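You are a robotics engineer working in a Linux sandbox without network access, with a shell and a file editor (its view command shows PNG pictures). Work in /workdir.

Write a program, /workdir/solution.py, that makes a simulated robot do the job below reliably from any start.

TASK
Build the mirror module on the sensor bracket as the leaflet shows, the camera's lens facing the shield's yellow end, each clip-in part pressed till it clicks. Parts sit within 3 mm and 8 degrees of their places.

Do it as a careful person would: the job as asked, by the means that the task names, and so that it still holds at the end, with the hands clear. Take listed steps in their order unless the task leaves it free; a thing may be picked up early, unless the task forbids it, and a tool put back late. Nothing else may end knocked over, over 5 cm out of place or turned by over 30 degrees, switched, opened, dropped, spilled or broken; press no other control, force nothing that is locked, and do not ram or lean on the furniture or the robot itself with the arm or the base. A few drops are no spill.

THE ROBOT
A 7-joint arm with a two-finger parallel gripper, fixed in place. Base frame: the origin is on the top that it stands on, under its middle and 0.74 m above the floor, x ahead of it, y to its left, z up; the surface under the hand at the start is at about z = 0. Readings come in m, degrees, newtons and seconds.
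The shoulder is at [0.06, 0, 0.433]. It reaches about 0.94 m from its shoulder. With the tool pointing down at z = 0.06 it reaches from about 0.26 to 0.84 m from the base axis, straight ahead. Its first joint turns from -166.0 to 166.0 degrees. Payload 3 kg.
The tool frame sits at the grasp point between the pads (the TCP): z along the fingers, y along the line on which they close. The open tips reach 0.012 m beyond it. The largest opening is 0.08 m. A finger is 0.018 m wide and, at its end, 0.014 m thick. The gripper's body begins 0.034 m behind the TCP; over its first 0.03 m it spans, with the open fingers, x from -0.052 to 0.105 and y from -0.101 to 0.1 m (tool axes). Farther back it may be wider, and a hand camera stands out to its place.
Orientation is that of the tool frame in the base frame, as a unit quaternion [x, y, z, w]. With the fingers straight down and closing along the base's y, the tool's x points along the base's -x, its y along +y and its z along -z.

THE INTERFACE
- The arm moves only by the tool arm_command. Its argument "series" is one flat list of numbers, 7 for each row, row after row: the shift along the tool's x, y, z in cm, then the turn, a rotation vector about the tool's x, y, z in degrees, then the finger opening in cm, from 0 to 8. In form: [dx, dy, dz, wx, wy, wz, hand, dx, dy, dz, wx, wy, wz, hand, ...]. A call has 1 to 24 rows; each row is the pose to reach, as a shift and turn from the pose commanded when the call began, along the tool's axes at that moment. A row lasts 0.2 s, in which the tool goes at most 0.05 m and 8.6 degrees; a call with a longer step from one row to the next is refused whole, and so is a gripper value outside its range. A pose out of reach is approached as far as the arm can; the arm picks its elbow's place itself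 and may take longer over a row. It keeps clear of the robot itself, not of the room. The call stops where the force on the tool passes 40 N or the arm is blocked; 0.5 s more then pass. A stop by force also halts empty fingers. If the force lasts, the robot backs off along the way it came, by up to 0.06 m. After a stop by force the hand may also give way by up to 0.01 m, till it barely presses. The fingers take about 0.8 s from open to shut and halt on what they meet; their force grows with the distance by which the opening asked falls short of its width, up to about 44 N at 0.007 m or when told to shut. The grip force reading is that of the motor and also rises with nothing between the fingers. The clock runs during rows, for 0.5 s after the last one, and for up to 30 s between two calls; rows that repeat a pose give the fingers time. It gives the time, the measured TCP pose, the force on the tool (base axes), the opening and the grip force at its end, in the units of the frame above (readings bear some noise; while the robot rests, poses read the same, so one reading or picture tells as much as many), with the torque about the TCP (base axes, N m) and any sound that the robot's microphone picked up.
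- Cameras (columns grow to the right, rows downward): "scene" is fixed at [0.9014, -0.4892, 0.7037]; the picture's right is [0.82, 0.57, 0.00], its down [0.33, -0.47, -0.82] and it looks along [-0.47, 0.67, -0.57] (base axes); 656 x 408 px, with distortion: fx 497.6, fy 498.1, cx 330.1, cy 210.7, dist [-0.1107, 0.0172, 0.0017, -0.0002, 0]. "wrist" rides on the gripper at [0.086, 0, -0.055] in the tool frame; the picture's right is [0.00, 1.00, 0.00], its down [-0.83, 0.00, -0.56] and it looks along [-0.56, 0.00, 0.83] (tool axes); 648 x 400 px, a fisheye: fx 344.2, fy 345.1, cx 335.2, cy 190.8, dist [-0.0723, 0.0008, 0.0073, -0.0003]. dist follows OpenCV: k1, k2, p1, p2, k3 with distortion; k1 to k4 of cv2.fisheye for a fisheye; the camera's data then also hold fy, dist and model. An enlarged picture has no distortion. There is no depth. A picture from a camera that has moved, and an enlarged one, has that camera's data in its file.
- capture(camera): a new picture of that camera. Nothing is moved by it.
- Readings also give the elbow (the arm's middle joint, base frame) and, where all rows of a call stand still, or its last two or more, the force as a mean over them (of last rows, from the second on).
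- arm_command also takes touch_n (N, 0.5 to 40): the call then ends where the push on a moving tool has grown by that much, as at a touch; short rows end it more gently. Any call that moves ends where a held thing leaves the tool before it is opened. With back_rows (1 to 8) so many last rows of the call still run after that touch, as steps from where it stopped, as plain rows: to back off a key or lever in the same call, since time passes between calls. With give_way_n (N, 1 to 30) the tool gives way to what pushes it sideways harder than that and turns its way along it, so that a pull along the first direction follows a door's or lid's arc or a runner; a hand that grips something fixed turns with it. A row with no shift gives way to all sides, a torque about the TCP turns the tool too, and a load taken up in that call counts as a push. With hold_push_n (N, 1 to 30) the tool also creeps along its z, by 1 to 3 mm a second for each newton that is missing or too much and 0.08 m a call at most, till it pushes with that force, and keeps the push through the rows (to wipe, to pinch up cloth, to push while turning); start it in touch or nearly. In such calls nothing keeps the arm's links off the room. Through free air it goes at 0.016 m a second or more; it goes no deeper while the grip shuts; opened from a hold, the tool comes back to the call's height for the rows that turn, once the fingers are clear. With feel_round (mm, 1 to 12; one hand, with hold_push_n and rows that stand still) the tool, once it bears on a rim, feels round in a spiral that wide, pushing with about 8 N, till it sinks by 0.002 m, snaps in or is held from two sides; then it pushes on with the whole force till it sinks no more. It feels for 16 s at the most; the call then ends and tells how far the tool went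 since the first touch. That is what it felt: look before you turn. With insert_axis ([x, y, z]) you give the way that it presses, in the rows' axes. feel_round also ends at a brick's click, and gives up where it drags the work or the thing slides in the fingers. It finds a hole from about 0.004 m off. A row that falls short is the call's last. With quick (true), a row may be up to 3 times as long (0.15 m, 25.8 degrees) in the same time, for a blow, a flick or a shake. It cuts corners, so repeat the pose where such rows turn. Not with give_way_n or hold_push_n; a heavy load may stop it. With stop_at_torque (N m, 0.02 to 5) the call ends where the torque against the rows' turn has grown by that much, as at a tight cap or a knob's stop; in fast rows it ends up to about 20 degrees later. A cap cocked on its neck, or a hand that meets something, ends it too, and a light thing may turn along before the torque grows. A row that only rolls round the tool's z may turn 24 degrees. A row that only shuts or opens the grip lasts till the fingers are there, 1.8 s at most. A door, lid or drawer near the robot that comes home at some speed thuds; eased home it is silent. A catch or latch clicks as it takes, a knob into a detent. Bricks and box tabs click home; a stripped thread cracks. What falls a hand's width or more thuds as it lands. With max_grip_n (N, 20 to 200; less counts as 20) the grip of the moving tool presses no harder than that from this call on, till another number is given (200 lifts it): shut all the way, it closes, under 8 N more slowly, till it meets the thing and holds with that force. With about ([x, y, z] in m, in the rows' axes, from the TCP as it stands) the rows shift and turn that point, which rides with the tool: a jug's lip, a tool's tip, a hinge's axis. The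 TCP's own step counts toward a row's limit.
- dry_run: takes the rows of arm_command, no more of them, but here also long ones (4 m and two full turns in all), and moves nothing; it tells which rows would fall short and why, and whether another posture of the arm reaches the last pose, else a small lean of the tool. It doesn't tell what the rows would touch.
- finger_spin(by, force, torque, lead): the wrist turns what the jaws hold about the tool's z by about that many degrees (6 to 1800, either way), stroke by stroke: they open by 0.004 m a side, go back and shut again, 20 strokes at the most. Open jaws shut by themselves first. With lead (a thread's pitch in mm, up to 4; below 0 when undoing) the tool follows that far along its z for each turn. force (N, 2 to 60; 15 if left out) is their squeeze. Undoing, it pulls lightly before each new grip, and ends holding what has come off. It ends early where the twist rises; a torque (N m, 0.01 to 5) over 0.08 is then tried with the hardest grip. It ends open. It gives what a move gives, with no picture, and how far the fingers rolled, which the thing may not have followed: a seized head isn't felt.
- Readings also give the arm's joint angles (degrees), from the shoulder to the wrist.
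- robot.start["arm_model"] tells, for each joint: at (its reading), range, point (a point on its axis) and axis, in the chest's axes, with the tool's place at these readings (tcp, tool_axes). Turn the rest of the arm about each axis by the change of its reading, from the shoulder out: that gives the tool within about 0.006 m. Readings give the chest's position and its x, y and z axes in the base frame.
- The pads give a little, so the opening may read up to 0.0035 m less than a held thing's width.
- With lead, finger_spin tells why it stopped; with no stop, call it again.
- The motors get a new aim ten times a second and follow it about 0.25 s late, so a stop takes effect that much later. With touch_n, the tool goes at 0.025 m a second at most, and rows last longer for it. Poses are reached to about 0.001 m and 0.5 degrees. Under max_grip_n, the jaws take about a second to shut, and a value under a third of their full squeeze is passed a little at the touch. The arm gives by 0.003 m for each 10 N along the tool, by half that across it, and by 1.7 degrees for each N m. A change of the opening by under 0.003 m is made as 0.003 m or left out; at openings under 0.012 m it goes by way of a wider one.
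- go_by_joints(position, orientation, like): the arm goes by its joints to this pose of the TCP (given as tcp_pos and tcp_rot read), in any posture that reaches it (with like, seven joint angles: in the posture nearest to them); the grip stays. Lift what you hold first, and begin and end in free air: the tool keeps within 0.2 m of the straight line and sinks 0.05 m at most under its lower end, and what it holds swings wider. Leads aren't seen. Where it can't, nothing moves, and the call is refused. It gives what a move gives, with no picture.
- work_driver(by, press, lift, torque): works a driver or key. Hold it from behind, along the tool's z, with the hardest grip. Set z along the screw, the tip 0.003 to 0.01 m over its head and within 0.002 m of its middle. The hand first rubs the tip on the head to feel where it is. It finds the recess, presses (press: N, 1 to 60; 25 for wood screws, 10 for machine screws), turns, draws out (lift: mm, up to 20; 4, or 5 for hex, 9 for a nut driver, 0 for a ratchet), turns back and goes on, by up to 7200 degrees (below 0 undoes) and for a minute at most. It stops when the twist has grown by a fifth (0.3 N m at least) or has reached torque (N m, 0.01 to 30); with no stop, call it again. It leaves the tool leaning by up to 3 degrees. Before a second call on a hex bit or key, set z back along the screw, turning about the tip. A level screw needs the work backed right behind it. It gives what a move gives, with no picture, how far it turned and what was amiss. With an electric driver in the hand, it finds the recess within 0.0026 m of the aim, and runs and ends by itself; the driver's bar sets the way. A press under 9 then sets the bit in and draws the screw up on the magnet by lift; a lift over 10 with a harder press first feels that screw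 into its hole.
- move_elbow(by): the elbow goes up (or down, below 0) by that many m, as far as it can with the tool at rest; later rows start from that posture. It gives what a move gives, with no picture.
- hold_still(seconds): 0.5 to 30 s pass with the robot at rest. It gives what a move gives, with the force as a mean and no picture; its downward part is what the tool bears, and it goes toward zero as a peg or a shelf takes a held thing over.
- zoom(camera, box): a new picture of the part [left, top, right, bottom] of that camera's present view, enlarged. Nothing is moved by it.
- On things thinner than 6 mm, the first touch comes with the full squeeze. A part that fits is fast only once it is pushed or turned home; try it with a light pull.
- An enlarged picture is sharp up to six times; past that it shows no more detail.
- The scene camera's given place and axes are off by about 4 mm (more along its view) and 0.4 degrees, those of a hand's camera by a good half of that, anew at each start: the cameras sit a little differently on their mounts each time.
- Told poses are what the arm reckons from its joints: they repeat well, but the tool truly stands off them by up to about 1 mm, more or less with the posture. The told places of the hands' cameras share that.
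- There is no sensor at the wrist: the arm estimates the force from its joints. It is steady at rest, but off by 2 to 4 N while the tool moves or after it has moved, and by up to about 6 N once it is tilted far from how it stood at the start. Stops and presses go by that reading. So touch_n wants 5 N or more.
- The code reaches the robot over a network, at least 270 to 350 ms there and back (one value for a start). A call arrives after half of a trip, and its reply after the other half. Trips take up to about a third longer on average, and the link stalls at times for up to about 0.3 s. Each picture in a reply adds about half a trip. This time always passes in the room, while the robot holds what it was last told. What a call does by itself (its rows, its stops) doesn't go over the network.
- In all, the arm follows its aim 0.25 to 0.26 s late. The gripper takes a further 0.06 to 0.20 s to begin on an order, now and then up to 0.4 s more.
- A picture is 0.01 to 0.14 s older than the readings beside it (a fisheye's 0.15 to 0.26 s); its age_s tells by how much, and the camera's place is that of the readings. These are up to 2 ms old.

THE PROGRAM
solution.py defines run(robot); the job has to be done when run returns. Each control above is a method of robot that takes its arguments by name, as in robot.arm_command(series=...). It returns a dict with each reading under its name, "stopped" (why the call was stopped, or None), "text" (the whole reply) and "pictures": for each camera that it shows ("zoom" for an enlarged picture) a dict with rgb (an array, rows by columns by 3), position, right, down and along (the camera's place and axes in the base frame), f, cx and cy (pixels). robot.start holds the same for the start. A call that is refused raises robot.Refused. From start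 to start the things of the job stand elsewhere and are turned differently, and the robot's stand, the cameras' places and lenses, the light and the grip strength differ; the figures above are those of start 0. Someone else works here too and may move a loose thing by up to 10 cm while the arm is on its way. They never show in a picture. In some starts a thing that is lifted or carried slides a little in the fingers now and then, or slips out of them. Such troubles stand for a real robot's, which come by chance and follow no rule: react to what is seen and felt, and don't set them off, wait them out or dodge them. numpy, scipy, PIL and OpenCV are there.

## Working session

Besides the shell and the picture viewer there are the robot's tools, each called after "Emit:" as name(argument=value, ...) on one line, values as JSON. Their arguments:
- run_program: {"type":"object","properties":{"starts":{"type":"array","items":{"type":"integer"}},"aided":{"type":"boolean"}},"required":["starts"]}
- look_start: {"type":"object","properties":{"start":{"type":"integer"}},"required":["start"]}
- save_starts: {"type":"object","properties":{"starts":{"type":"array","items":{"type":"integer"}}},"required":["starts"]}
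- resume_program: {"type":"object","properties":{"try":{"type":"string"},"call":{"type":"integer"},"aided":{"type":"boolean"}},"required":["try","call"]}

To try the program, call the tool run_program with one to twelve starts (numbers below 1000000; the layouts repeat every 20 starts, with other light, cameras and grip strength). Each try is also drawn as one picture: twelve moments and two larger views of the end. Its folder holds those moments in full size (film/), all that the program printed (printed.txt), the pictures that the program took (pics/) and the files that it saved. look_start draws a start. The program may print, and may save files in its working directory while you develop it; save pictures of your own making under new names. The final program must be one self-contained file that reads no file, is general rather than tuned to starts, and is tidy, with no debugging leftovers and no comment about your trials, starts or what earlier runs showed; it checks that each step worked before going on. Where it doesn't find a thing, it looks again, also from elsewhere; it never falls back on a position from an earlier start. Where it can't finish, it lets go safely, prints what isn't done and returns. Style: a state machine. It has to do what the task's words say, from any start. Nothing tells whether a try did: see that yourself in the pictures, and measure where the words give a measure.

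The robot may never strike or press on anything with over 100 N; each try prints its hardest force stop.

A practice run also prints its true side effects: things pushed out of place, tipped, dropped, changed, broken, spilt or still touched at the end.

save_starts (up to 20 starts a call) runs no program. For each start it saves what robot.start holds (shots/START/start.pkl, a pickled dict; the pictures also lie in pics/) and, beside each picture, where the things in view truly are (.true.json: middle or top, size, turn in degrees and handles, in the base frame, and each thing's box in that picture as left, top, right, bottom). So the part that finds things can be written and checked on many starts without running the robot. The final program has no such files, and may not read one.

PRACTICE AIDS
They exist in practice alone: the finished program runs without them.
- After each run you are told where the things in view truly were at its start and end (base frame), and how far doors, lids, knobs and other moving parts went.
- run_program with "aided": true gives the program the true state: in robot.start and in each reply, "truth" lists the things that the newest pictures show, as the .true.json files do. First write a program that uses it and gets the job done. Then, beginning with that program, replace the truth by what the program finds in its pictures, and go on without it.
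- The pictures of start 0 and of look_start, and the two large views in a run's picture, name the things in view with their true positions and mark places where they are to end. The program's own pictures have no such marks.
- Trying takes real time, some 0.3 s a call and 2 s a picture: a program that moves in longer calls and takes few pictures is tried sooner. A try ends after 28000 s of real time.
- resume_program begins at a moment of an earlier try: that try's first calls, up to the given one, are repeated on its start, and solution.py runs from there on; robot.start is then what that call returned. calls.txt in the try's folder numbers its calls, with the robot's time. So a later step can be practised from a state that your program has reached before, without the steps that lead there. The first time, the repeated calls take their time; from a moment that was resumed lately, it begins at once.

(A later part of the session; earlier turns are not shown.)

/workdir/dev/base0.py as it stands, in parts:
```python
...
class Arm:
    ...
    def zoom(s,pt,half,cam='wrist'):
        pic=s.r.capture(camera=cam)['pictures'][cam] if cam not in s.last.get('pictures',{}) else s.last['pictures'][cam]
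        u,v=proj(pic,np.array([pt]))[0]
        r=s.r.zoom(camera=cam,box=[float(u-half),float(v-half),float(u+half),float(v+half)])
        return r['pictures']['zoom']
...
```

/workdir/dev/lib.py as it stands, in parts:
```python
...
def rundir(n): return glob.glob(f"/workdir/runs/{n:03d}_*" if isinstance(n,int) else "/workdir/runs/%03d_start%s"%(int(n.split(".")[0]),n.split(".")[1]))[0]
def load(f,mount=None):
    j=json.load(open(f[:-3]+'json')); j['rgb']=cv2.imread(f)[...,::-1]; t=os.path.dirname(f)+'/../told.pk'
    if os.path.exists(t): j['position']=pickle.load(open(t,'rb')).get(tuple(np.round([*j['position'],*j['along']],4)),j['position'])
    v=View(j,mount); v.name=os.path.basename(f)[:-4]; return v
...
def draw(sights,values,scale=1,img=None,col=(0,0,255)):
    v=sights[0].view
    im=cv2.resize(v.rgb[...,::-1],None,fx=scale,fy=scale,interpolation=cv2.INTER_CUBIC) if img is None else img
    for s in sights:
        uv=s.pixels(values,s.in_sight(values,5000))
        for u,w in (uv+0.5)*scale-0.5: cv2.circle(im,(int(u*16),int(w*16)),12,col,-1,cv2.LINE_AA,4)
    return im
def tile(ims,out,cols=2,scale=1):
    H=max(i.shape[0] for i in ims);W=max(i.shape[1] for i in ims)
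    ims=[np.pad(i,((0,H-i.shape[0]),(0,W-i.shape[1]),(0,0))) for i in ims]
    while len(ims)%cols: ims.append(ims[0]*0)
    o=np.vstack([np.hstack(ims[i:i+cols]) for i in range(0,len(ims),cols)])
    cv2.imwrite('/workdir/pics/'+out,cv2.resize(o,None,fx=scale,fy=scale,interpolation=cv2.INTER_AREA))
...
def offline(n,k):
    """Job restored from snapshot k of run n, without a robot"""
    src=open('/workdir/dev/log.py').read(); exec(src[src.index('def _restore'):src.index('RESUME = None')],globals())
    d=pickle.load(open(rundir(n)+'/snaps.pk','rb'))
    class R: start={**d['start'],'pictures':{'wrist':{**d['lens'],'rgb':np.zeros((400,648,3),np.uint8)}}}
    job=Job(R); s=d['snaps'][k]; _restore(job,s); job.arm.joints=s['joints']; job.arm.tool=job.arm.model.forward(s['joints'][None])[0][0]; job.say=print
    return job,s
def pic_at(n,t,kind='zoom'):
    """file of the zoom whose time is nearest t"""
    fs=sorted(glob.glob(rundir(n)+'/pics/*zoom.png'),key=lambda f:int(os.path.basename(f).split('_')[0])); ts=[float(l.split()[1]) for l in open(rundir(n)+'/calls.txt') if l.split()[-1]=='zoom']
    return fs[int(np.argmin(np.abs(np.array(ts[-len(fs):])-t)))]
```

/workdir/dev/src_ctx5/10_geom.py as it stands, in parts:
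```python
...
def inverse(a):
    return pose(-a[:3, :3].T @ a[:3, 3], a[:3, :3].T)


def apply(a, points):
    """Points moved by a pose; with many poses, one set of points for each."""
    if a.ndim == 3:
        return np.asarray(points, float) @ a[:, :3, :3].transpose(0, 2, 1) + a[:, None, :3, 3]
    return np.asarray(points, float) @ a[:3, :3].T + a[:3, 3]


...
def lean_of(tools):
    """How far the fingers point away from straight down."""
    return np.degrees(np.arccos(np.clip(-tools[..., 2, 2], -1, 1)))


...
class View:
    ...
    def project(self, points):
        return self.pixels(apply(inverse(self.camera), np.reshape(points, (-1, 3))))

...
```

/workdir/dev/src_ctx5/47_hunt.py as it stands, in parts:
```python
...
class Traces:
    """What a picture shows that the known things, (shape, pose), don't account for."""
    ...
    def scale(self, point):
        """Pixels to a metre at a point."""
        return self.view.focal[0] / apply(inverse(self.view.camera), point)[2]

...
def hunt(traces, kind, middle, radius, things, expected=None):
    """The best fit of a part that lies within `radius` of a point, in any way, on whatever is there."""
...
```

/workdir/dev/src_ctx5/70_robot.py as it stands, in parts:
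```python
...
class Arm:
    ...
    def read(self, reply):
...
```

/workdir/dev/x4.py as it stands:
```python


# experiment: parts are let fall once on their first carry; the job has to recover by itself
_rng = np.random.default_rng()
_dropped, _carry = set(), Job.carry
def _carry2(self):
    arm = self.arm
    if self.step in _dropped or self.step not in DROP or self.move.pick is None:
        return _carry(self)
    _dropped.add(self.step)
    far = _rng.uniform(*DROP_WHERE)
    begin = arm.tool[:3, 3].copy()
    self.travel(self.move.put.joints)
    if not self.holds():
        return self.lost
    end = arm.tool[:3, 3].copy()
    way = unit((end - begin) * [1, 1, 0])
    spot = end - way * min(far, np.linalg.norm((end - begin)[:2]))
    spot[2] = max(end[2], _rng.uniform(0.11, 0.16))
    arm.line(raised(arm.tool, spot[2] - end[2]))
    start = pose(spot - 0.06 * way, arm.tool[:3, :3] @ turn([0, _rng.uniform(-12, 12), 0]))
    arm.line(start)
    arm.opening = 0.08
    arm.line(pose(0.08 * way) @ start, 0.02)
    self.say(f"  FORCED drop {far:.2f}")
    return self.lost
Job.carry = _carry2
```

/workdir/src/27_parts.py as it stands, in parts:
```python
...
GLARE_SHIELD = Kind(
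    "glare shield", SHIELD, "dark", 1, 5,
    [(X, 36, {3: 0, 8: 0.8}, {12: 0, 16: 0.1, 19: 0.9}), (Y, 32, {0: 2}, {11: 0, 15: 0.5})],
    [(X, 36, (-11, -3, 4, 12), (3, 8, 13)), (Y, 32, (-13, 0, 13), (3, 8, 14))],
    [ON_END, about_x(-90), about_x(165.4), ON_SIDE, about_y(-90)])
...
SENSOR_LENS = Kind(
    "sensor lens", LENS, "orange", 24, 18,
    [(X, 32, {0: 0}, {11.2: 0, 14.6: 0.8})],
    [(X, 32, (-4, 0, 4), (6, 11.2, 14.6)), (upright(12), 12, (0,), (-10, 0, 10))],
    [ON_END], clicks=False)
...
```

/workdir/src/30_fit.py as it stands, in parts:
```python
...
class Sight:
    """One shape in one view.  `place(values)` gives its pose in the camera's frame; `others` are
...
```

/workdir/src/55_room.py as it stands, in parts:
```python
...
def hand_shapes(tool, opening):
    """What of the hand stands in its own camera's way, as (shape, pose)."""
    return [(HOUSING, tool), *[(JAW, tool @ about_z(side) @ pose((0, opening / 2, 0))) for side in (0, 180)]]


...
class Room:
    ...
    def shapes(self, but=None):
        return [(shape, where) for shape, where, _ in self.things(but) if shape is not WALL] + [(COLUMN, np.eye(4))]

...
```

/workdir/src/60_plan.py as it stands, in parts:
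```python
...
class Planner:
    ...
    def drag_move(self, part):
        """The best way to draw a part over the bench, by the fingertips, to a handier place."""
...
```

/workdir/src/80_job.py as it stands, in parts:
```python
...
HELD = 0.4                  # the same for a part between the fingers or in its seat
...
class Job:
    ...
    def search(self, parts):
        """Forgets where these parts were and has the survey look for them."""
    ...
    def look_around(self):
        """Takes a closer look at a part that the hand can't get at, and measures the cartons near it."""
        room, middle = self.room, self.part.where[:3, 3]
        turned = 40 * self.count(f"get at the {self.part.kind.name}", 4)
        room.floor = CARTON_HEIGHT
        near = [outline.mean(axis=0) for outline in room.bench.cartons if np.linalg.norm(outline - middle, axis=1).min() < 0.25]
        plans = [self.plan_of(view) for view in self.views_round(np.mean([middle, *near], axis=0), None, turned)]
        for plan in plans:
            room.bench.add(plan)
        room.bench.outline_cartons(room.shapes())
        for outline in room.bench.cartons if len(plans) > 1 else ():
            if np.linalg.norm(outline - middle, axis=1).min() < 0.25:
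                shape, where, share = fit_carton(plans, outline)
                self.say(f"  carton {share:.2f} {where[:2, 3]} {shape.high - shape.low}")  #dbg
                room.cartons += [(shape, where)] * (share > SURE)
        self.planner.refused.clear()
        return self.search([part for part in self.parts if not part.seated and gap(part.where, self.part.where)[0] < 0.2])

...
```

View /workdir/pics/m.png

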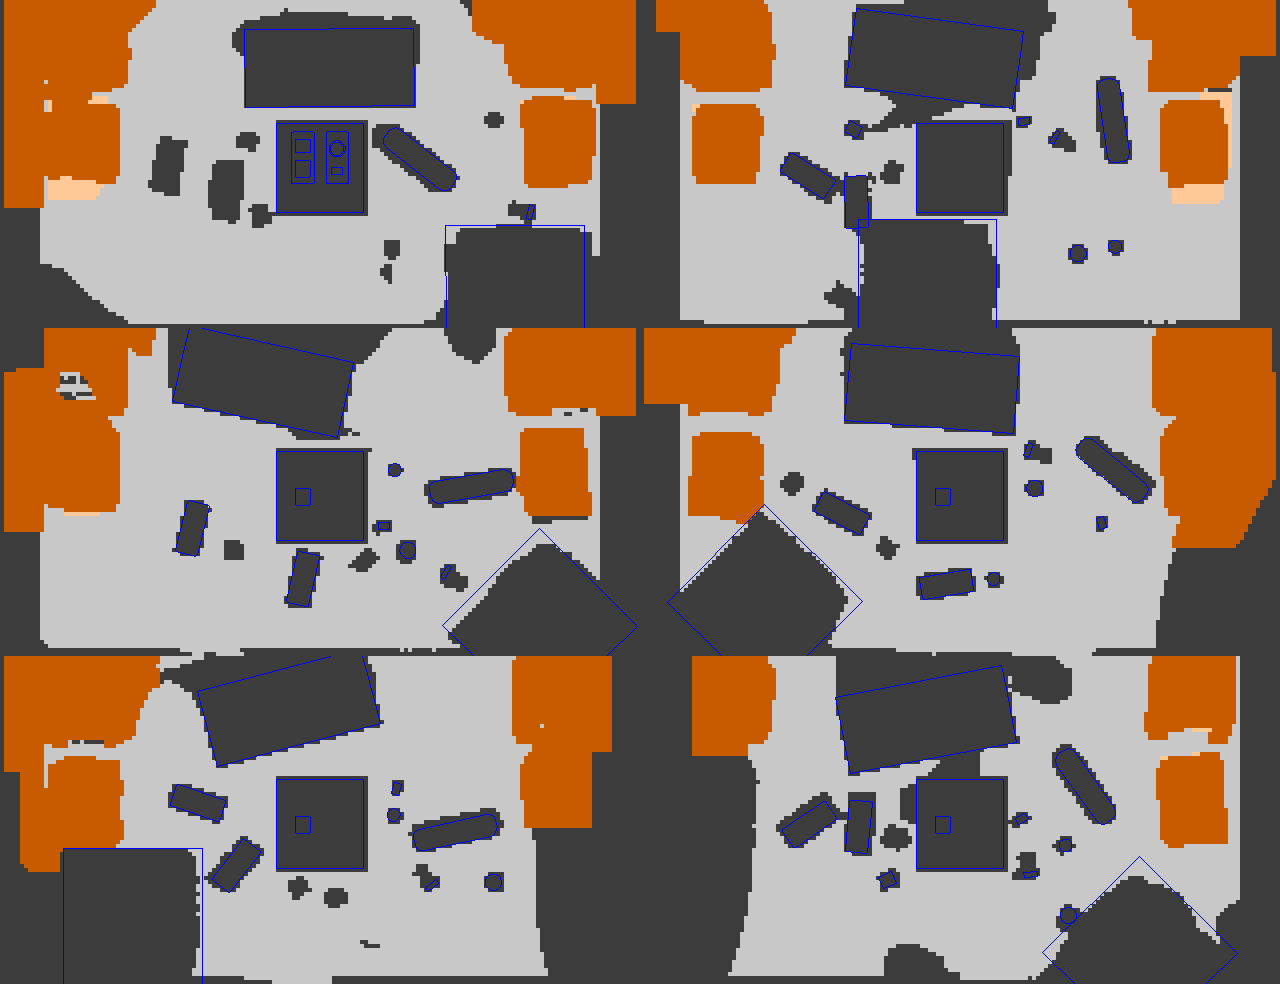

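Emit:
resume_program(try="024_start15", call=223, aided=true)

```text
start 15: the program ran to its end; ended at 700 s after 113 calls; force stops 0; side effects: none; picture: runs/025_start15/film.png
truly, at the start (base frame, m): sensor lens middle [0.025, -0.393, 0.006], turned 136.0 degrees; glare shield middle [0.645, -0.342, 0.011], turned -11.0 degrees; lane camera middle [0.612, -0.158, 0.011], turned -166.0 degrees; light sensor middle [0.282, -0.069, 0.008], turned -87.0 degrees; humidity sensor middle [0.295, -0.009, 0.009], turned 107.0 degrees; sensor cover middle [0.699, -0.211, 0.018], turned -4.0 degrees; sensor cover middle [0.838, -0.279, 0.018], turned 170.0 degrees; mirror stem middle [-0.042, -0.168, 0.012], turned 77.0 degrees; mirror head middle [0.21, -0.295, 0.013], turned -38.0 degrees; leaflet middle [0.436, -0.523, 0.133], turned -180.0 degrees; bracket pad carton middle [-0.12, -0.58, 0.045], turned 177.0 degrees
truly, at the end (base frame, m): sensor cover middle [0.503, -0.3, 0.04], turned 0.0 degrees; sensor cover middle [0.417, -0.3, 0.04], turned 0.0 degrees; mirror head middle [0.46, -0.203, 0.087], turned 0.0 degrees; leaflet middle [0.436, -0.523, 0.133], turned -180.0 degrees
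The mirror module is built.
step 9
```

```bash
cd /workdir && grep -v "press \|moved\|seat 0" runs/025_start15/log.txt | cut -c1-150
```

```text
 463 -- snap 0 call 223
 490   carton 0.46 [-0.14 -0.42] [0.36 0.17 0.07]
 490 survey: 5001 open, worth 1.00, missing ['mirror stem']
 494    mirror stem=0.73
 494    
 494 survey: 3477 open, worth 1.00, missing []
 494 -- snap 1 call 240
 516   carton 0.90 [-0.12 -0.33] [0.18 0.12 0.07]
 516 survey: 4960 open, worth 1.00, missing ['mirror stem']
 521    mirror stem=0.73
 521    
 521 survey: 3509 open, worth 1.00, missing []
 521 -- snap 2 call 255
 521 == mirror stem: cost 2.1 w 0 lean 46 > 46 seat False tilt 93 > 93
 534   look [0.55, 0.12, 0.12, 0.06] 0.55
 544   drag touch [-0.38 -0.13 -9.96] [-1.   0.2  5. ]
 549   drag end [ -0.89  -0.48 -10.23] [-0.1  0.9  6.6]
 553   look [0.55, 0.12, 0.18, 0.08] 0.55
 553 -- snap 3 call 267
 553 == mirror stem: cost 5.8 w 18 lean 51 > 42 seat False tilt 93 > 0
 564   look [0.67, 0.11, 0.18, 0.16] 0.67
 573   grasp off [ 0.23  0.38 -0.1 ] width 17.3
 588   in hand 0.64 [ 0.    0.17 -0.08] [-0.07 -0.14  0.05] snap 4
 593   set down [ 1.01  0.12 -0.17] [ 1.1 -0.8  2.1]
 596 -- snap 5 call 286
 596 == mirror stem: cost 0.0 w 18 lean 0 > 0 seat True tilt 0 > 0
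 601   look [0.68, 0.21, 0.68, 0.21] 0.68
 610   grasp off [ 0.26  0.48 -0.17] width 17.5
 626   in hand 0.71 [-0.29  0.21  0.06] [0.   0.56 0.07] snap 6
 631   over [ 0.09 -0.07 12.98] [0.06 0.38 0.17]
 647   check 0.66 [-0.   -0.2  -0.13] [ 0.2  -0.01  0.08]
 647 -- snap 7 call 310
 647 == mirror head: cost 0.2 w 56 lean 0 > 0 seat True tilt 0 > 0
 654   look [0.76, 0.07, 0.76, 0.07] 0.76
 662   grasp off [ 0.04  0.09 -0.01] width 55.9
 672   in hand 0.60 [ 0.27  0.16 -0.14] [ 0.05 -0.04  0.41] snap 8
 678   over [-0.1   0.29 10.42] [-0.37 -0.21  0.2 ]
 696   check 0.72 [0.15 0.09 0.45] [0.19 0.07 0.22]
```

```bash
cd /workdir && sed -i 's/room.cartons += \[(shape, where)\] \* (share > SURE)/room.cartons += [(shape, where)] * (share > 0.62)/' src/80_job.py && echo "DROP, DROP_WHERE = range(9), (0.0, 0.25)" > /tmp/cfg.py && dev/build.sh "dev/log.py /tmp/cfg.py dev/x4.py"
```

```text
2447 solution.py
```

Emit:
run_program(starts=[20,23], aided=true)

```text
start 20: the program ran to its end; ended at 1710 s after 825 calls; force stops 1, the hardest at 40 N; side effects: none; picture: runs/026_start20/film.png
truly, at the start (base frame, m): sensor lens middle [0.592, -0.004, 0.006], turned 158.0 degrees; glare shield middle [0.208, 0.146, 0.011], turned -179.0 degrees; lane camera middle [0.328, 0.084, 0.011], turned 33.0 degrees; light sensor middle [0.623, 0.239, 0.008], turned -10.0 degrees; humidity sensor middle [0.65, 0.139, 0.009], turned -119.0 degrees; sensor cover middle [0.198, 0.287, 0.018], turned -71.0 degrees; sensor cover middle [0.024, 0.38, 0.018], turned 3.0 degrees; mirror stem middle [0.542, 0.148, 0.012], turned 114.0 degrees; mirror head middle [0.675, 0.35, 0.013], turned -170.0 degrees
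truly, at the end (base frame, m): sensor cover middle [0.397, 0.3, 0.04], turned -180.0 degrees; sensor cover middle [0.483, 0.3, 0.04], turned 0.0 degrees; mirror head middle [0.44, 0.203, 0.087], turned -180.0 degrees; leaflet middle [0.442, 0.595, 0.133], turned -4.0 degrees
The mirror module is built.
step 9

start 23: the program ran to its end; ended at 2306 s after 1110 calls; force stops 0; side effects: none; picture: runs/026_start23/film.png
truly, at the start (base frame, m): sensor lens middle [0.598, 0.223, 0.006], turned -17.0 degrees; glare shield middle [0.276, 0.294, 0.011], turned -80.0 degrees; lane camera middle [0.274, 0.172, 0.011], turned -18.0 degrees; light sensor middle [0.375, 0.092, 0.008], turned -28.0 degrees; humidity sensor middle [0.871, 0.112, 0.009], turned -113.0 degrees; sensor cover middle [0.187, 0.254, 0.018], turned 7.0 degrees; sensor cover middle [0.127, 0.416, 0.018], turned 168.0 degrees; mirror stem middle [0.557, 0.052, 0.012], turned -68.0 degrees; mirror head middle [0.723, 0.356, 0.013], turned -172.0 degrees; leaflet middle [0.461, 0.564, 0.133], turned 7.0 degrees
truly, at the end (base frame, m): sensor cover middle [0.483, 0.3, 0.04], turned 180.0 degrees; sensor cover middle [0.397, 0.3, 0.04], turned -180.0 degrees; mirror stem middle [0.44, 0.203, 0.053], turned -180.0 degrees; mirror head middle [0.44, 0.203, 0.087], turned -180.0 degrees; leaflet middle [0.461, 0.564, 0.133], turned 7.0 degrees
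The mirror module is built.
step 9
```

```bash
cd /workdir; grep -h "==\|examine [a-z]* [a-z]* \[\|failed\|stopped\|NO ROUTE\|FORCED\|heard\|refused\|replan" runs/026_start20/log.txt | cut -c1-135
```

```text
  83 == lane camera: cost 1.4 w 36 lean 0 > 0 seat True tilt 0 > 0
      [111] heard: thud
      [111] stopped in row 5: the held thing left the tool; the commanded pose is now the measured one
 114   FORCED drop 0.05
 141   examine lane camera [0.44 0.27 0.  ] r 0.14 views 3 share 0.68 [0.43 0.25 0.04] tilt 11
 162   examine lane camera [0.43 0.25 0.04] r 0.02 views 3 share 0.82 [0.43 0.25 0.04] tilt 11
 162 == lane camera: cost 0.9 w 36 lean 11 > 0 seat True tilt 11 > 0
 219 == glare shield: cost 7.0 w 32 lean 30 > 30 seat False tilt 0 > 0
      [255] heard: thud
 255   FORCED drop 0.11
 289   examine glare shield [0.24 0.24 0.  ] r 0.03 views 3 share 0.89 [0.24 0.25 0.01] tilt 0
 289 == glare shield: cost 8.6 w 32 lean 48 > 48 seat False tilt 0 > 0
 301 == glare shield: cost 0.2 w 0 lean 8 > 8 seat False tilt 0 > 0
      [324] stopped in row 3: the force on the tool passed its limit at 40 N (the readings are from after the stop); the commanded pose
 328 == glare shield: cost 8.7 w 32 lean 48 > 48 seat False tilt 0 > 0
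 368 == glare shield: cost 0.7 w 36 lean 0 > 0 seat True tilt 0 > 0
 415 == humidity sensor: cost 0.9 w 18 lean 0 > 0 seat True tilt 0 > 0
 444   FORCED drop 0.06
 471   examine humidity sensor [0.57 0.19 0.  ] r 0.03 views 3 share 0.82 [0.57 0.19 0.01] tilt 90
 471 == humidity sensor: cost 21.2 w 17 lean 0 > 0 seat False tilt 90 > 90
      [500] stopped: the held thing left the tool; the commanded pose is now the measured one
 500    NO ROUTE snap 20
 529   examine humidity sensor [0.27 0.46 0.  ] r 0.03 views 3 share 0.93 [0.26 0.45 0.01] tilt 0
 529 == humidity sensor: cost 0.9 w 18 lean 0 > 0 seat True tilt 0 > 0
 577 == sensor lens: cost 1.5 w 32 lean 0 > 0 seat True tilt 0 > 0
      [595] stopped: the held thing left the tool; the commanded pose is now the measured one
 595    NO ROUTE snap 26
 623   examine sensor lens [0.59 0.08 0.  ] r 0.03 views 3 share 0.84 [0.59 0.08 0.01] tilt 0
 623 == sensor lens: cost 1.5 w 32 lean 0 > 0 seat True tilt 0 > 0
      [640] stopped in row 6: the held thing left the tool; the commanded pose is now the measured one
 640   LOST at [0.59 0.08 0.09] stopped in row 6: the held thing left the tool; the commanded pose is now the measured one
 669   examine sensor lens [0.57 0.09 0.  ] r 0.03 views 3 share 0.88 [0.57 0.09 0.01] tilt 0
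 669 == sensor lens: cost 1.5 w 32 lean 0 > 0 seat True tilt 0 > 0
 711 == light sensor: cost 0.7 w 40 lean 0 > 0 seat True tilt 0 > 0
      [741] heard: thud
 741   FORCED drop 0.23
 770   examine light sensor [0.65 0.22 0.  ] r 0.03 views 3 share 0.92 [0.65 0.22 0.01] tilt 0
 770 == light sensor: cost 0.7 w 40 lean 0 > 0 seat True tilt 0 > 0
 818 == sensor cover: cost 0.6 w 56 lean 12 > 12 seat True tilt 0 > 0
 852   FORCED drop 0.21
 880   examine sensor cover [0.26 0.27 0.  ] r 0.08 views 3 share 0.95 [0.25 0.27 0.02] tilt 180
 902   examine sensor cover [0.25 0.27 0.02] r 0.02 views 3 share 0.93 [0.25 0.27 0.02] tilt 180
 902 == sensor cover: cost 10.6 w 56 lean 30 > 60 seat False tilt 180 > 90
 977   examine sensor cover [ 0.54 -0.    0.07] r 0.03 views 3 share 0.88 [ 0.55 -0.    0.07] tilt 90
 977 == sensor cover: cost 5.1 w 56 lean 48 > 42 seat False tilt 90 > 0
1042   examine sensor cover [ 0.54 -0.    0.02] r 0.03 views 3 share 0.95 [ 0.55 -0.    0.02] tilt 0
1042 == sensor cover: cost 0.0 w 56 lean 0 > 0 seat True tilt 0 > 0
1094 == sensor cover: cost 0.0 w 0 lean 0 > 0 seat False tilt 0 > 0
1119 == sensor cover: cost 0.2 w 56 lean 6 > 6 seat True tilt 0 > 0
1150   FORCED drop 0.01
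1176   examine sensor cover [0.43 0.42 0.  ] r 0.05 views 3 share 0.80 [0.44 0.37 0.05] tilt 90
1176 == sensor cover: cost 11.3 w 36 lean 24 > 42 seat False tilt 90 > 90
1250   examine sensor cover [ 0.54 -0.    0.07] r 0.03 views 3 share 0.86 [0.55 0.   0.06] tilt 90
1250 == sensor cover: cost 5.0 w 56 lean 48 > 42 seat False tilt 90 > 0
1321   examine sensor cover [ 0.54 -0.    0.02] r 0.03 views 3 share 0.88 [ 0.55 -0.    0.02] tilt 0
1321 == sensor cover: cost 0.0 w 56 lean 0 > 0 seat True tilt 0 > 0
1373 == mirror stem: cost 10.9 w 61 lean 3 > 3 seat False tilt 93 > 93
1406   FORCED drop 0.24
1432   examine mirror stem [0.77 0.22 0.  ] r 0.04 views 3 share 0.65 [0.76 0.21 0.02] tilt 96
1432 == mirror stem: cost 6.1 w 16 lean 29 > 66 seat False tilt 95 > 0
1465   replan (np.float64(5.469389378757468), np.False_)
1484 == mirror stem: cost 0.0 w 18 lean 0 > 0 seat True tilt 0 > 0
1502 == mirror stem: cost 0.0 w 18 lean 0 > 0 seat True tilt 0 > 0
1546 == mirror head: cost 0.2 w 56 lean 0 > 0 seat True tilt 0 > 0
      [1577] heard: thud
1577   FORCED drop 0.23
1602   examine mirror head [0.44 0.27 0.  ] r 0.14 views 3 share 0.12 [0.42 0.26 0.02] tilt 138
1628   examine mirror head [0.68 0.35 0.  ] r 0.11 views 3 share 0.72 [0.68 0.35 0.01] tilt 0
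1651   examine mirror head [0.68 0.35 0.01] r 0.02 views 3 share 0.79 [0.68 0.35 0.01] tilt 0
1651 == mirror head: cost 0.2 w 56 lean 0 > 0 seat True tilt 0 > 0
```

```bash
cd /workdir && grep -h "==\|examine [a-z]* [a-z]* \[\|failed\|stopped\|NO ROUTE\|FORCED\|heard\|refused\|replan" runs/026_start23/log.txt | cut -c1-125
```

```text
  72 == lane camera: cost 1.7 w 36 lean 6 > 6 seat True tilt 0 > 0
      [101] heard: thud
 101   FORCED drop 0.25
 125   examine lane camera [0.23 0.09 0.  ] r 0.03 views 3 share 0.74 [0.24 0.1  0.01] tilt 0
 125 == lane camera: cost 6.8 w 50 lean 24 > 24 seat False tilt 0 > 0
 167 == lane camera: cost 0.6 w 36 lean 0 > 0 seat True tilt 0 > 0
 210 == glare shield: cost 0.7 w 36 lean 0 > 0 seat True tilt 0 > 0
      [237] stopped in row 8: the held thing left the tool; the commanded pose is now the measured one
 240   FORCED drop 0.07
 267   examine glare shield [0.27 0.34 0.  ] r 0.03 views 3 share 0.93 [0.28 0.34 0.01] tilt 0
 267 == glare shield: cost 0.7 w 36 lean 0 > 0 seat True tilt 0 > 0
 313 == humidity sensor: cost 4.4 w 28 lean 24 > 24 seat True tilt 0 > 0
      [344] heard: thud
 344   FORCED drop 0.14
 369   examine humidity sensor [0.44 0.27 0.  ] r 0.14 views 3 share 0.45 [0.35 0.2  0.01] tilt 90
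 396   examine humidity sensor [0.35 0.2  0.01] r 0.02 views 3 share 0.49 [0.35 0.21 0.02] tilt 145
 423   examine humidity sensor [ 0.65 -0.02  0.  ] r 0.03 views 3 share 0.82 [ 0.65 -0.02  0.01] tilt 90
 423 == humidity sensor: cost 9.3 w 28 lean 48 > 18 seat False tilt 90 > 24
 485   examine humidity sensor [ 0.54 -0.04  0.01] r 0.03 views 3 share 0.77 [ 0.55 -0.04  0.01] tilt 0
 485 == humidity sensor: cost 0.9 w 18 lean 0 > 0 seat True tilt 0 > 0
      [507] stopped: the held thing left the tool; the commanded pose is now the measured one
 507    NO ROUTE snap 21
 532   examine humidity sensor [0.44 0.27 0.  ] r 0.14 views 3 share 0.79 [0.49 0.26 0.04] tilt 1
 553   examine humidity sensor [0.49 0.26 0.04] r 0.02 views 3 share 0.91 [0.49 0.26 0.04] tilt 0
 553 == humidity sensor: cost 0.9 w 18 lean 0 > 0 seat True tilt 0 > 0
 604 == sensor lens: cost 1.5 w 32 lean 0 > 0 seat True tilt 0 > 0
      [646] heard: thud
 646   FORCED drop 0.13
 673   examine sensor lens [0.62 0.2  0.  ] r 0.03 views 3 share 0.72 [0.62 0.2  0.01] tilt 0
 673 == sensor lens: cost 1.5 w 32 lean 0 > 0 seat True tilt 0 > 0
 718 == light sensor: cost 0.8 w 40 lean 0 > 0 seat True tilt 0 > 0
 756   FORCED drop 0.01
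 781   examine light sensor [0.44 0.27 0.  ] r 0.14 views 3 share 0.79 [0.44 0.26 0.03] tilt 11
 802   examine light sensor [0.44 0.26 0.03] r 0.02 views 3 share 0.86 [0.44 0.26 0.03] tilt 11
 802 == light sensor: cost 0.5 w 40 lean 5 > 6 seat True tilt 11 > 0
 853 == sensor cover: cost 0.0 w 56 lean 0 > 0 seat True tilt 0 > 0
 887   FORCED drop 0.00
 915   examine sensor cover [0.23 0.31 0.  ] r 0.08 views 3 share 0.39 [0.23 0.31 0.02] tilt 152
 940   examine sensor cover [0.44 0.27 0.  ] r 0.14 views 3 share 0.41 [0.43 0.43 0.09] tilt 125
 965   examine sensor cover [0.43 0.43 0.09] r 0.02 views 3 share 0.27 [0.4  0.46 0.1 ] tilt 78
 976 refused: it found no way there; nothing moved
 979 refused: it found no way there; nothing moved
 980 refused: it found no way there; nothing moved
 982 refused: it found no way there; nothing moved
 982    NO ROUTE snap 44
 994   examine sensor cover [0.05 0.23 0.  ] r 0.11 views 3 share 0.92 [-0.09  0.15  0.04] tilt 37
 994   examine sensor cover [-0.09  0.15  0.04] r 0.02 views 0 share 0.00 
1013   examine sensor cover [-0.08  0.43  0.  ] r 0.14 views 3 share 0.54 [-0.17  0.35  0.07] tilt 145
1037   examine sensor cover [-0.17  0.35  0.07] r 0.02 views 3 share 0.41 [-0.17  0.35  0.06] tilt 150
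1060   examine sensor cover [0.14 0.24 0.  ] r 0.07 views 3 share 0.38 [0.16 0.28 0.06] tilt 116
1094   examine sensor cover [-0.02  0.22  0.  ] r 0.14 views 3 share 0.61 [-0.11  0.31  0.08] tilt 120
1094 refused: it found no way there; nothing moved
1103 refused: it found no way there; nothing moved
1105 refused: it found no way there; nothing moved
1107 refused: it found no way there; nothing moved
1107    NO ROUTE snap 51
1107 refused: it found no way there; nothing moved
1107 refused: it found no way there; nothing moved
1109 refused: it found no way there; nothing moved
1109 refused: it found no way there; nothing moved
1109    NO ROUTE snap 52
1125   examine sensor cover [-0.11  0.31  0.08] r 0.02 views 3 share 0.37 [-0.11  0.31  0.06] tilt 150
1148   examine sensor cover [-0.15  0.5   0.  ] r 0.10 views 3 share 0.32 [-0.27  0.55  0.04] tilt 77
1181   examine sensor cover [0.24 0.22 0.  ] r 0.09 views 3 share 0.73 [0.24 0.31 0.02] tilt 176
1202   examine sensor cover [0.24 0.31 0.02] r 0.02 views 3 share 0.31 [0.23 0.31 0.02] tilt 164
1219   examine sensor cover [0.13 0.01 0.  ] r 0.09 views 2 share 0.62 [0.12 0.01 0.05] tilt 70
1219   examine sensor cover [0.12 0.01 0.05] r 0.02 views 0 share 0.00 
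1241 refused: it found no way there; nothing moved
1244 refused: it found no way there; nothing moved
1247 refused: it found no way there; nothing moved
1249 refused: it found no way there; nothing moved
1249    NO ROUTE snap 59
1257   examine sensor cover [-0.14  0.33  0.  ] r 0.13 views 3 share 0.49 [-0.17  0.35  0.06] tilt 149
1289   examine sensor cover [-0.17  0.35  0.06] r 0.02 views 3 share 0.43 [-0.17  0.35  0.06] tilt 144
1311   examine sensor cover [-0.13  0.56  0.  ] r 0.13 views 3 share 0.41 [-0.29  0.54  0.06] tilt 120
1334   examine sensor cover [-0.29  0.54  0.06] r 0.02 views 2 share 0.40 [-0.3   0.54  0.04] tilt 133
1360   examine sensor cover [0.13 0.13 0.  ] r 0.14 views 1 share 0.00 
1381   examine sensor cover [0.24 0.27 0.  ] r 0.03 views 3 share 0.92 [0.24 0.31 0.02] tilt 180
1381 == sensor cover: cost 0.2 w 0 lean 8 > 8 seat False tilt 180 > 180
1418 == sensor cover: cost 14.1 w 56 lean 36 > 54 seat False tilt 180 > 90
1447 == sensor cover: cost 14.5 w 56 lean 24 > 66 seat False tilt 180 > 90
1521   examine sensor cover [0.12 0.48 0.07] r 0.03 views 3 share 0.84 [0.13 0.48 0.07] tilt 90
1521 == sensor cover: cost 5.5 w 56 lean 42 > 36 seat False tilt 90 > 12
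1565    NO ROUTE snap 73
1565    NO ROUTE snap 74
1565    NO ROUTE snap 75
1565    NO ROUTE snap 76
1565    NO ROUTE snap 77
1565    NO ROUTE snap 78
1565    NO ROUTE snap 79
1565    NO ROUTE snap 80
1565    NO ROUTE snap 81
1565    NO ROUTE snap 82
1565    NO ROUTE snap 83
1565    NO ROUTE snap 84
1565   examine sensor cover [0.12 0.48 0.03] r 0.03 views 0 share 0.00 
1592   examine sensor cover [0.12 0.47 0.  ] r 0.07 views 3 share 0.93 [0.12 0.47 0.02] tilt 0
1616   examine sensor cover [0.12 0.47 0.02] r 0.02 views 3 share 0.89 [0.12 0.48 0.02] tilt 0
1616 == sensor cover: cost 0.0 w 56 lean 0 > 0 seat True tilt 0 > 0
      [1633] stopped in row 6: the held thing left the tool; the commanded pose is now the measured one
1633   LOST at [0.12 0.47 0.1 ] stopped in row 6: the held thing left the tool; the commanded pose is now the measured one
1662   examine sensor cover [0.13 0.47 0.  ] r 0.08 views 3 share 0.88 [0.13 0.47 0.02] tilt 0
1683   examine sensor cover [0.13 0.47 0.02] r 0.02 views 3 share 0.90 [0.13 0.47 0.02] tilt 0
1683 == sensor cover: cost 0.0 w 56 lean 0 > 0 seat True tilt 0 > 0
1734 == sensor cover: cost 2.1 w 56 lean 24 > 24 seat True tilt 0 > 0
1740 == sensor cover: cost 3.4 w 56 lean 30 > 30 seat True tilt 0 > 0
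1771   FORCED drop 0.13
1799   examine sensor cover [0.24 0.31 0.  ] r 0.08 views 3 share 0.98 [0.25 0.31 0.02] tilt 180
1821   examine sensor cover [0.25 0.31 0.02] r 0.02 views 3 share 0.88 [0.25 0.31 0.02] tilt 180
1821 == sensor cover: cost 12.9 w 56 lean 24 > 66 seat False tilt 180 > 90
1897   examine sensor cover [0.12 0.48 0.07] r 0.03 views 3 share 0.86 [0.12 0.48 0.07] tilt 90
1897 == sensor cover: cost 5.3 w 56 lean 48 > 30 seat False tilt 90 > 12
1963   examine sensor cover [0.12 0.48 0.03] r 0.03 views 3 share 0.92 [0.12 0.47 0.02] tilt 0
1963 == sensor cover: cost 0.0 w 56 lean 0 > 0 seat True tilt 0 > 0
2019 == mirror stem: cost 9.2 w 18 lean 3 > 3 seat False tilt 93 > 93
      [2053] heard: thud
2053   FORCED drop 0.22
2079   examine mirror stem [0.45 0.02 0.  ] r 0.04 views 3 share 0.65 [0.45 0.02 0.01] tilt 93
2079 == mirror stem: cost 5.8 w 18 lean 51 > 42 seat False tilt 93 > 0
2120 == mirror stem: cost 0.0 w 18 lean 0 > 0 seat True tilt 0 > 0
2164 == mirror head: cost 0.2 w 56 lean 0 > 0 seat True tilt 0 > 0
2198   FORCED drop 0.15
2225   examine mirror head [0.65 0.29 0.  ] r 0.10 views 3 share 0.74 [0.64 0.29 0.02] tilt 3
2248   examine mirror head [0.64 0.29 0.02] r 0.02 views 3 share 0.78 [0.64 0.29 0.02] tilt 3
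2248 == mirror head: cost 0.0 w 56 lean 3 > 0 seat True tilt 3 > 0
```

```bash
cd /workdir && awk '$1>=289 && $1<=345 || /\[32[0-9]\]/' runs/026_start20/log.txt | cut -c1-200; awk '$2>=305 && $2<=330' runs/026_start20/calls.txt | cut -c1-200; grep -n "examine snap\|TRUE" runs/026_start23/log.txt | sed -n '21,50p' | cut -c1-140
```

```text
 289   examine glare shield [0.24 0.24 0.  ] r 0.03 views 3 share 0.89 [0.24 0.25 0.01] tilt 0
 289 -- snap 10 call 148
 289 == glare shield: cost 8.6 w 32 lean 48 > 48 seat False tilt 0 > 0
 301   look [0.91, 0.1, 0.53, 0.14] 0.91
 301     moved [ 0.09 -0.01  1.09] 0.0
 301 -- snap 11 call 153
 301 == glare shield: cost 0.2 w 0 lean 8 > 8 seat False tilt 0 > 0
 314   look [0.89, 0.09, 0.31, 0.1] 0.89
 314     moved [-0.16 -0.26  0.23] 0.0
 322   drag touch [ 0.1   0.28 -4.26] [-1.3 -2.5 -1.5]
      [324] stopped in row 3: the force on the tool passed its limit at 40 N (the readings are from after the stop); the commanded pose is now the measured one
 324   drag end [-34.17  -0.47  -3.83] [-0.7 -4.1  4.6]
 328   look [0.05, 0.05, 0.07, 0.03] 0.89
 328     moved [-39.89   0.51  -0.53] 0.2
 328 -- snap 12 call 166
 328 == glare shield: cost 8.7 w 32 lean 48 > 48 seat False tilt 0 > 0
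 340   look [0.97, 0.15, 0.57, 0.18] 0.97
 340     moved [ 0.17 -0.51  0.59] 0.2
154 305.8 s arm_command
155 308.3 s go_by_joints
156 310.2 s go_by_joints
157 312.2 s go_by_joints
158 313.5 s hold_still
159 313.8 s zoom
160 316.1 s arm_command
161 320.6 s arm_command
162 322.2 s arm_command
163 323.5 s arm_command
164 325.3 s arm_command
165 327.7 s arm_command
166 328.0 s zoom
193: 781   -- examine snap 35 call 387
194:      TRUE light sensor [0.436, 0.265, 0.034] yaw -130.0 tilt 11 z [0.02, 0.047]
220: 896   -- examine snap 40 call 442
221:      TRUE sensor cover [0.17, 0.25, 0.018] yaw 15.0 tilt 0 z [0.0, 0.036]
222:      TRUE sensor cover [0.236, 0.312, 0.018] yaw 20.0 tilt 180 z [0.0, 0.036]
224: 915   -- examine snap 41 call 453
225:      TRUE sensor cover [0.17, 0.25, 0.018] yaw 15.0 tilt 0 z [0.0, 0.036]
226:      TRUE sensor cover [0.236, 0.312, 0.018] yaw 20.0 tilt 180 z [0.0, 0.036]
228: 940   -- examine snap 42 call 463
229:      TRUE sensor cover [0.17, 0.25, 0.018] yaw 15.0 tilt 0 z [0.0, 0.036]
230:      TRUE sensor cover [0.236, 0.312, 0.018] yaw 20.0 tilt 180 z [0.0, 0.036]
232: 965   -- examine snap 43 call 473
233:      TRUE sensor cover [0.17, 0.25, 0.018] yaw 15.0 tilt 0 z [0.0, 0.036]
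234:      TRUE sensor cover [0.236, 0.312, 0.018] yaw 20.0 tilt 180 z [0.0, 0.036]
241: 994   -- examine snap 45 call 491
243: 994   -- examine snap 46 call 491
244:      TRUE sensor cover [0.17, 0.25, 0.018] yaw 15.0 tilt 0 z [0.0, 0.036]
245:      TRUE sensor cover [0.236, 0.312, 0.018] yaw 20.0 tilt 180 z [0.0, 0.036]
247:1013   -- examine snap 47 call 500
248:      TRUE sensor cover [0.17, 0.25, 0.018] yaw 15.0 tilt 0 z [0.0, 0.036]
249:      TRUE sensor cover [0.236, 0.312, 0.018] yaw 20.0 tilt 180 z [0.0, 0.036]
253:1044   -- examine snap 48 call 513
254:      TRUE sensor cover [0.17, 0.25, 0.018] yaw 15.0 tilt 0 z [0.0, 0.036]
255:      TRUE sensor cover [0.236, 0.312, 0.018] yaw 20.0 tilt 180 z [0.0, 0.036]
259:1074   -- examine snap 49 call 527
260:      TRUE sensor cover [0.17, 0.25, 0.018] yaw 15.0 tilt 0 z [0.0, 0.036]
261:      TRUE sensor cover [0.236, 0.312, 0.018] yaw 20.0 tilt 180 z [0.0, 0.036]
263:1094   -- examine snap 50 call 538
274:      TRUE sensor cover [0.17, 0.25, 0.018] yaw 15.0 tilt 0 z [0.0, 0.036]
275:      TRUE sensor cover [0.236, 0.312, 0.018] yaw 20.0 tilt 180 z [0.0, 0.036]
```

```bash
cd /workdir && cat dev/t21.py; sed -n 1,12p runs/026_start23/calls.txt
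```

```text
exec(open('/workdir/dev/lib.py').read())
import time
VERBOSE=True
ims=[]
cases=sys.argv[1:]
for c in cases:
    n,k=c.rsplit('.',1); k=int(k)
    d=pickle.load(open(rundir(n)+f'/hunt{k}.pk','rb')); job,s=offline(n,d['snap']); kind=LEAFLET_STEPS[k][0]
    things=[(sh,w) for sh,w in job.room.shapes() if w[2,3]>-0.5]
    t=time.time()
    T=[Traces(View(p,job.eyes.mount),things+hand_shapes(tool,w),kind.tone) for p,tool,w in d['views']]
    t1=time.time(); fit=hunt(T,kind,job.room.bracket[:3,3],0.15,things)
    print(c,kind.name,f'{t1-t:.1f}+{time.time()-t1:.1f}s share {fit.share:.2f} ev {fit.evidence:.0f}',fit.where is not None and (apply(fit.where,kind.shape.middle),round(np.degrees(np.arccos(fit.where[2,2])))))
    if fit.where is None: continue
    for tr in T:
        v=tr.view; loc=inverse(v.camera)@fit.where
        im=v.rgb[...,::-1].copy(); im[tr.edges>0]=(im[tr.edges>0]*0.5+[0,127,0]).astype(np.uint8)
        im=draw([Sight(v,kind.shape,lambda _:loc,tr.things)],None,2,img=cv2.resize(im,None,fx=2,fy=2))
        u=v.project(apply(fit.where,kind.shape.middle))[0]*2; h=int(kind.shape.size*tr.scale(fit.where[:3,3])*2*1.5)
        ims.append(cv2.resize(cv2.getRectSubPix(im,(2*h,2*h),tuple(map(float,u))),(250,250),interpolation=cv2.INTER_AREA))
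tile(ims,'v.png',6)
1 1.7 s arm_command
2 2.0 s capture
3 6.0 s go_by_joints
4 8.5 s go_by_joints
5 9.8 s hold_still
6 10.1 s capture
7 13.7 s go_by_joints
8 15.0 s hold_still
9 15.3 s zoom
10 17.8 s go_by_joints
11 19.1 s hold_still
12 19.4 s zoom
```

```bash
cd /workdir && python3 - <<'E'
exec(open('/workdir/dev/lib.py').read())
job,s=offline('26.20',11)
part=[p for p in job.parts if p.kind is GLARE_SHIELD][0]
m=job.planner.drag_move(part); print(part.where, m.pick.tool, (m.put.where-m.pick.where)[:3,3])
ims=[cv2.imread(pic_at('26.20',t)) for t in (313.8,328)]
ims+=[cv2.imread(pic_at('26.23',t)) for t in (902,909,915)]
tile(ims,'m.png',5,0.5)
E
```

```text
[[-0.276 -0.961 -0.     0.242]
 [ 0.961 -0.276 -0.     0.247]
 [-0.    -0.     1.     0.001]
 [ 0.     0.     0.     1.   ]] [[-0.306 -0.951 -0.043  0.239]
 [-0.942  0.309 -0.132  0.24 ]
 [ 0.139 -0.    -0.99   0.038]
 [ 0.     0.     0.     1.   ]] [0.04 0.   0.  ]
```

View /workdir/pics/m.png

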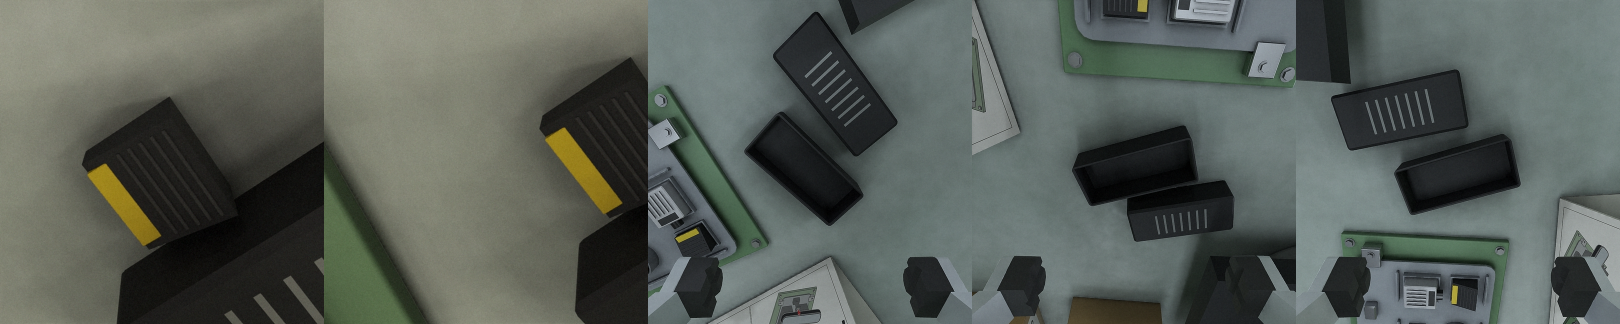

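```bash
cd /workdir && cat > dev/t30.py <<'E'
# t30 RUN.START[:snap,snap] ... : replays the examine steps and compares with the logged truth
exec(open('/workdir/dev/lib.py').read())
import time,re
def cases(n,only=None):
    d=rundir(n); snaps=pickle.load(open(d+'/snaps.pk','rb'))['snaps']; log=open(d+'/log.txt').read()
    fs=sorted(glob.glob(d+'/pics/*zoom.png'),key=lambda f:int(os.path.basename(f).split('_')[0])); calls=[int(l.split()[0]) for l in open(d+'/calls.txt') if l.split()[-1]=='zoom'][-len(fs):]
    for k,s in enumerate(snaps):
        if s['tag']!='examine' or (only and k not in only): continue
        m=re.search(r'-- examine snap %d call.*?\n(.*?)examine [a-z]+ [a-z]+ \[.*?views (\d) share ([\d.]+)'%k,log,re.S)
        if not m or int(m[2])<2: continue
        truth=[(np.array(json.loads(a)),int(b)) for a,b in re.findall(r'TRUE [a-z ]+ (\[.*?\]) yaw \S+ tilt (\d+)',m[1])]
        yield k,s,[f for f,c in zip(fs,calls) if c>s['call']][:int(m[2])],truth,float(m[3])
if __name__=='__main__':
  ims=[]
  for a in sys.argv[1:]:
    n,_,only=a.partition(':')
    for k,s,fs,truth,old in cases(n,only and list(map(int,only.split(',')))):
        job,_=offline(n,k); part=job.parts[s['which']]; kind=part.kind; things=job.room.shapes(but=part); t=time.time()
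        V=[load(f,s['mount']) for f in fs]
        T=[Traces(v,things+hand_shapes(v.told@inverse(s['place']),s['opening']),kind.tone) for v in V]
        fit=hunt(T,kind,s['middle'],s['radius'],things,part.where); c=apply(fit.where,kind.shape.middle)
        tr=min(truth,key=lambda t:np.linalg.norm(t[0]-c),default=(c+1,0)); e=np.linalg.norm(tr[0]-c)*1000; tilt=180-lean_of(fit.where)
        there=np.linalg.norm((tr[0]-s['middle'])[:2])<s['radius']+0.02
        ok=e<6 and (abs(tilt-tr[1])<6 or kind is SENSOR_LENS)
        print(f"{n}:{k} {kind.name:15s} r{s['radius']:.2f} old {old:.2f} new {fit.share:.2f} ev {fit.evidence:4.0f} err {e:4.0f} tilt {tilt:3.0f}/{tr[1]:3d} {time.time()-t:3.0f}s",'ok' if ok else 'MISS' if there else 'FALSE' if fit.share>HELD else '-',flush=True)
        if only:
          for x in T:
            v=x.view; loc=inverse(v.camera)@fit.where
            im=v.rgb[...,::-1].copy(); im[x.edges>0]=(im[x.edges>0]*0.5+[0,127,0]).astype(np.uint8)
            im=draw([Sight(v,kind.shape,lambda _:loc,x.things)],None,2,img=cv2.resize(im,None,fx=2,fy=2))
            u=v.project(c)[0]*2; h=int(kind.shape.size*x.scale(c)*2*1.5)
            ims.append(cv2.resize(cv2.getRectSubPix(im,(2*h,2*h),tuple(map(float,u))),(250,250),interpolation=cv2.INTER_AREA))
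  if ims: tile(ims,'v.png',6)
E
export OMP_NUM_THREADS=1; (python3 dev/t30.py 26.23 > /tmp/a.txt 2>&1 & python3 dev/t30.py 26.20 > /tmp/b.txt 2>&1; wait); grep -v ' ok$' /tmp/a.txt /tmp/b.txt; cat /tmp/a.txt /tmp/b.txt | grep -c ' ok$'
```

```text
/tmp/a.txt:26.23:14 humidity sensor r0.14 old 0.45 new 0.45 ev   40 err  373 tilt  90/ 90   8s FALSE
/tmp/a.txt:26.23:15 humidity sensor r0.02 old 0.49 new 0.49 ev  136 err  373 tilt 145/ 90   8s FALSE
/tmp/a.txt:26.23:40 sensor cover    r0.08 old 0.39 new 0.39 ev   80 err    2 tilt 152/180  11s MISS
/tmp/a.txt:26.23:41 sensor cover    r0.14 old 0.41 new 0.38 ev  141 err  241 tilt 118/180   9s -
/tmp/a.txt:26.23:42 sensor cover    r0.02 old 0.27 new 0.27 ev  -41 err  237 tilt  78/180   4s -
/tmp/a.txt:26.23:43 sensor cover    r0.11 old 0.92 new 0.92 ev  101 err  277 tilt  37/  0   6s MISS
/tmp/a.txt:26.23:46 sensor cover    r0.14 old 0.54 new 0.51 ev  192 err  357 tilt 143/  0   9s FALSE
/tmp/a.txt:26.23:47 sensor cover    r0.02 old 0.41 new 0.35 ev   32 err  359 tilt 150/  0   3s -
/tmp/a.txt:26.23:48 sensor cover    r0.07 old 0.38 new 0.67 ev  137 err  123 tilt  28/  0   8s MISS
/tmp/a.txt:26.23:49 sensor cover    r0.14 old 0.61 new 0.93 ev  170 err  311 tilt  36/  0   2s FALSE
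/tmp/a.txt:26.23:50 sensor cover    r0.02 old 0.37 new 0.37 ev   86 err  289 tilt 150/  0   4s -
/tmp/a.txt:26.23:53 sensor cover    r0.10 old 0.32 new 0.00 ev   -0 err  288 tilt 115/  0   5s -
/tmp/a.txt:26.23:54 sensor cover    r0.09 old 0.73 new 0.52 ev  266 err    1 tilt 114/180   9s MISS
/tmp/a.txt:26.23:55 sensor cover    r0.02 old 0.31 new 0.00 ev   -0 err   89 tilt  96/180   1s MISS
/tmp/a.txt:26.23:56 sensor cover    r0.09 old 0.62 new 0.00 ev   -0 err  353 tilt 156/  0   4s -
/tmp/a.txt:26.23:58 sensor cover    r0.13 old 0.49 new 0.50 ev  225 err  358 tilt 144/  0   9s FALSE
/tmp/a.txt:26.23:60 sensor cover    r0.02 old 0.43 new 0.65 ev  131 err  351 tilt 161/  0   2s FALSE
/tmp/a.txt:26.23:61 sensor cover    r0.13 old 0.41 new 0.55 ev   78 err  546 tilt 102/  0   6s FALSE
/tmp/a.txt:26.23:62 sensor cover    r0.02 old 0.40 new 0.00 ev   -0 err  554 tilt 132/  0   1s -
/tmp/a.txt:26.23:64 sensor cover    r0.03 old 0.92 new 0.19 ev  -48 err   18 tilt 107/180   6s MISS
/tmp/a.txt:26.23:86 sensor cover    r0.02 old 0.89 new 0.88 ev 1555 err    8 tilt   0/  0   2s MISS
/tmp/a.txt:26.23:90 sensor cover    r0.02 old 0.90 new 0.00 ev   -0 err   55 tilt 165/  0   1s MISS
/tmp/a.txt:26.23:96 sensor cover    r0.08 old 0.98 new 0.43 ev  317 err    3 tilt   0/180   8s MISS
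/tmp/a.txt:Traceback (most recent call last):
/tmp/a.txt:  File "/workdir/dev/t30.py", line 21, in <module>
/tmp/a.txt:    fit=hunt(T,kind,s['middle'],s['radius'],things,part.where); c=apply(fit.where,kind.shape.middle)
/tmp/a.txt:  File "/workdir/src/47_hunt.py", line 152, in hunt
/tmp/a.txt:    promise = np.prod([trace.promise(spots, shape.size) for trace in traces], axis=0)
/tmp/a.txt:                       ~~~~~~~~~~~~~^^^^^^^^^^^^^^^^^^^
/tmp/a.txt:  File "/workdir/src/47_hunt.py", line 58, in promise
/tmp/a.txt:    edges, tone = (cv2.GaussianBlur(image, (0, 0), blur) for image in (self.edges, self.tone))
/tmp/a.txt:    ^^^^^^^^^^^
/tmp/a.txt:  File "/workdir/src/47_hunt.py", line 58, in <genexpr>
/tmp/a.txt:    edges, tone = (cv2.GaussianBlur(image, (0, 0), blur) for image in (self.edges, self.tone))
/tmp/a.txt:                   ~~~~~~~~~~~~~~~~^^^^^^^^^^^^^^^^^^^^^
/tmp/a.txt:cv2.error: OpenCV(4.12.0) /io/opencv/modules/imgproc/src/smooth.dispatch.cpp:293: error: (-215:Assertion failed) ksize.width > 0 && ksize.width % 2 == 1 && ksize.height > 0 && ksize.height % 2 == 1 in function 'createGaussianKernels'
/tmp/a.txt:
/tmp/b.txt:26.20:74 mirror head     r0.14 old 0.12 new 0.12 ev  -58 err  273 tilt 138/  0   9s -
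30
```

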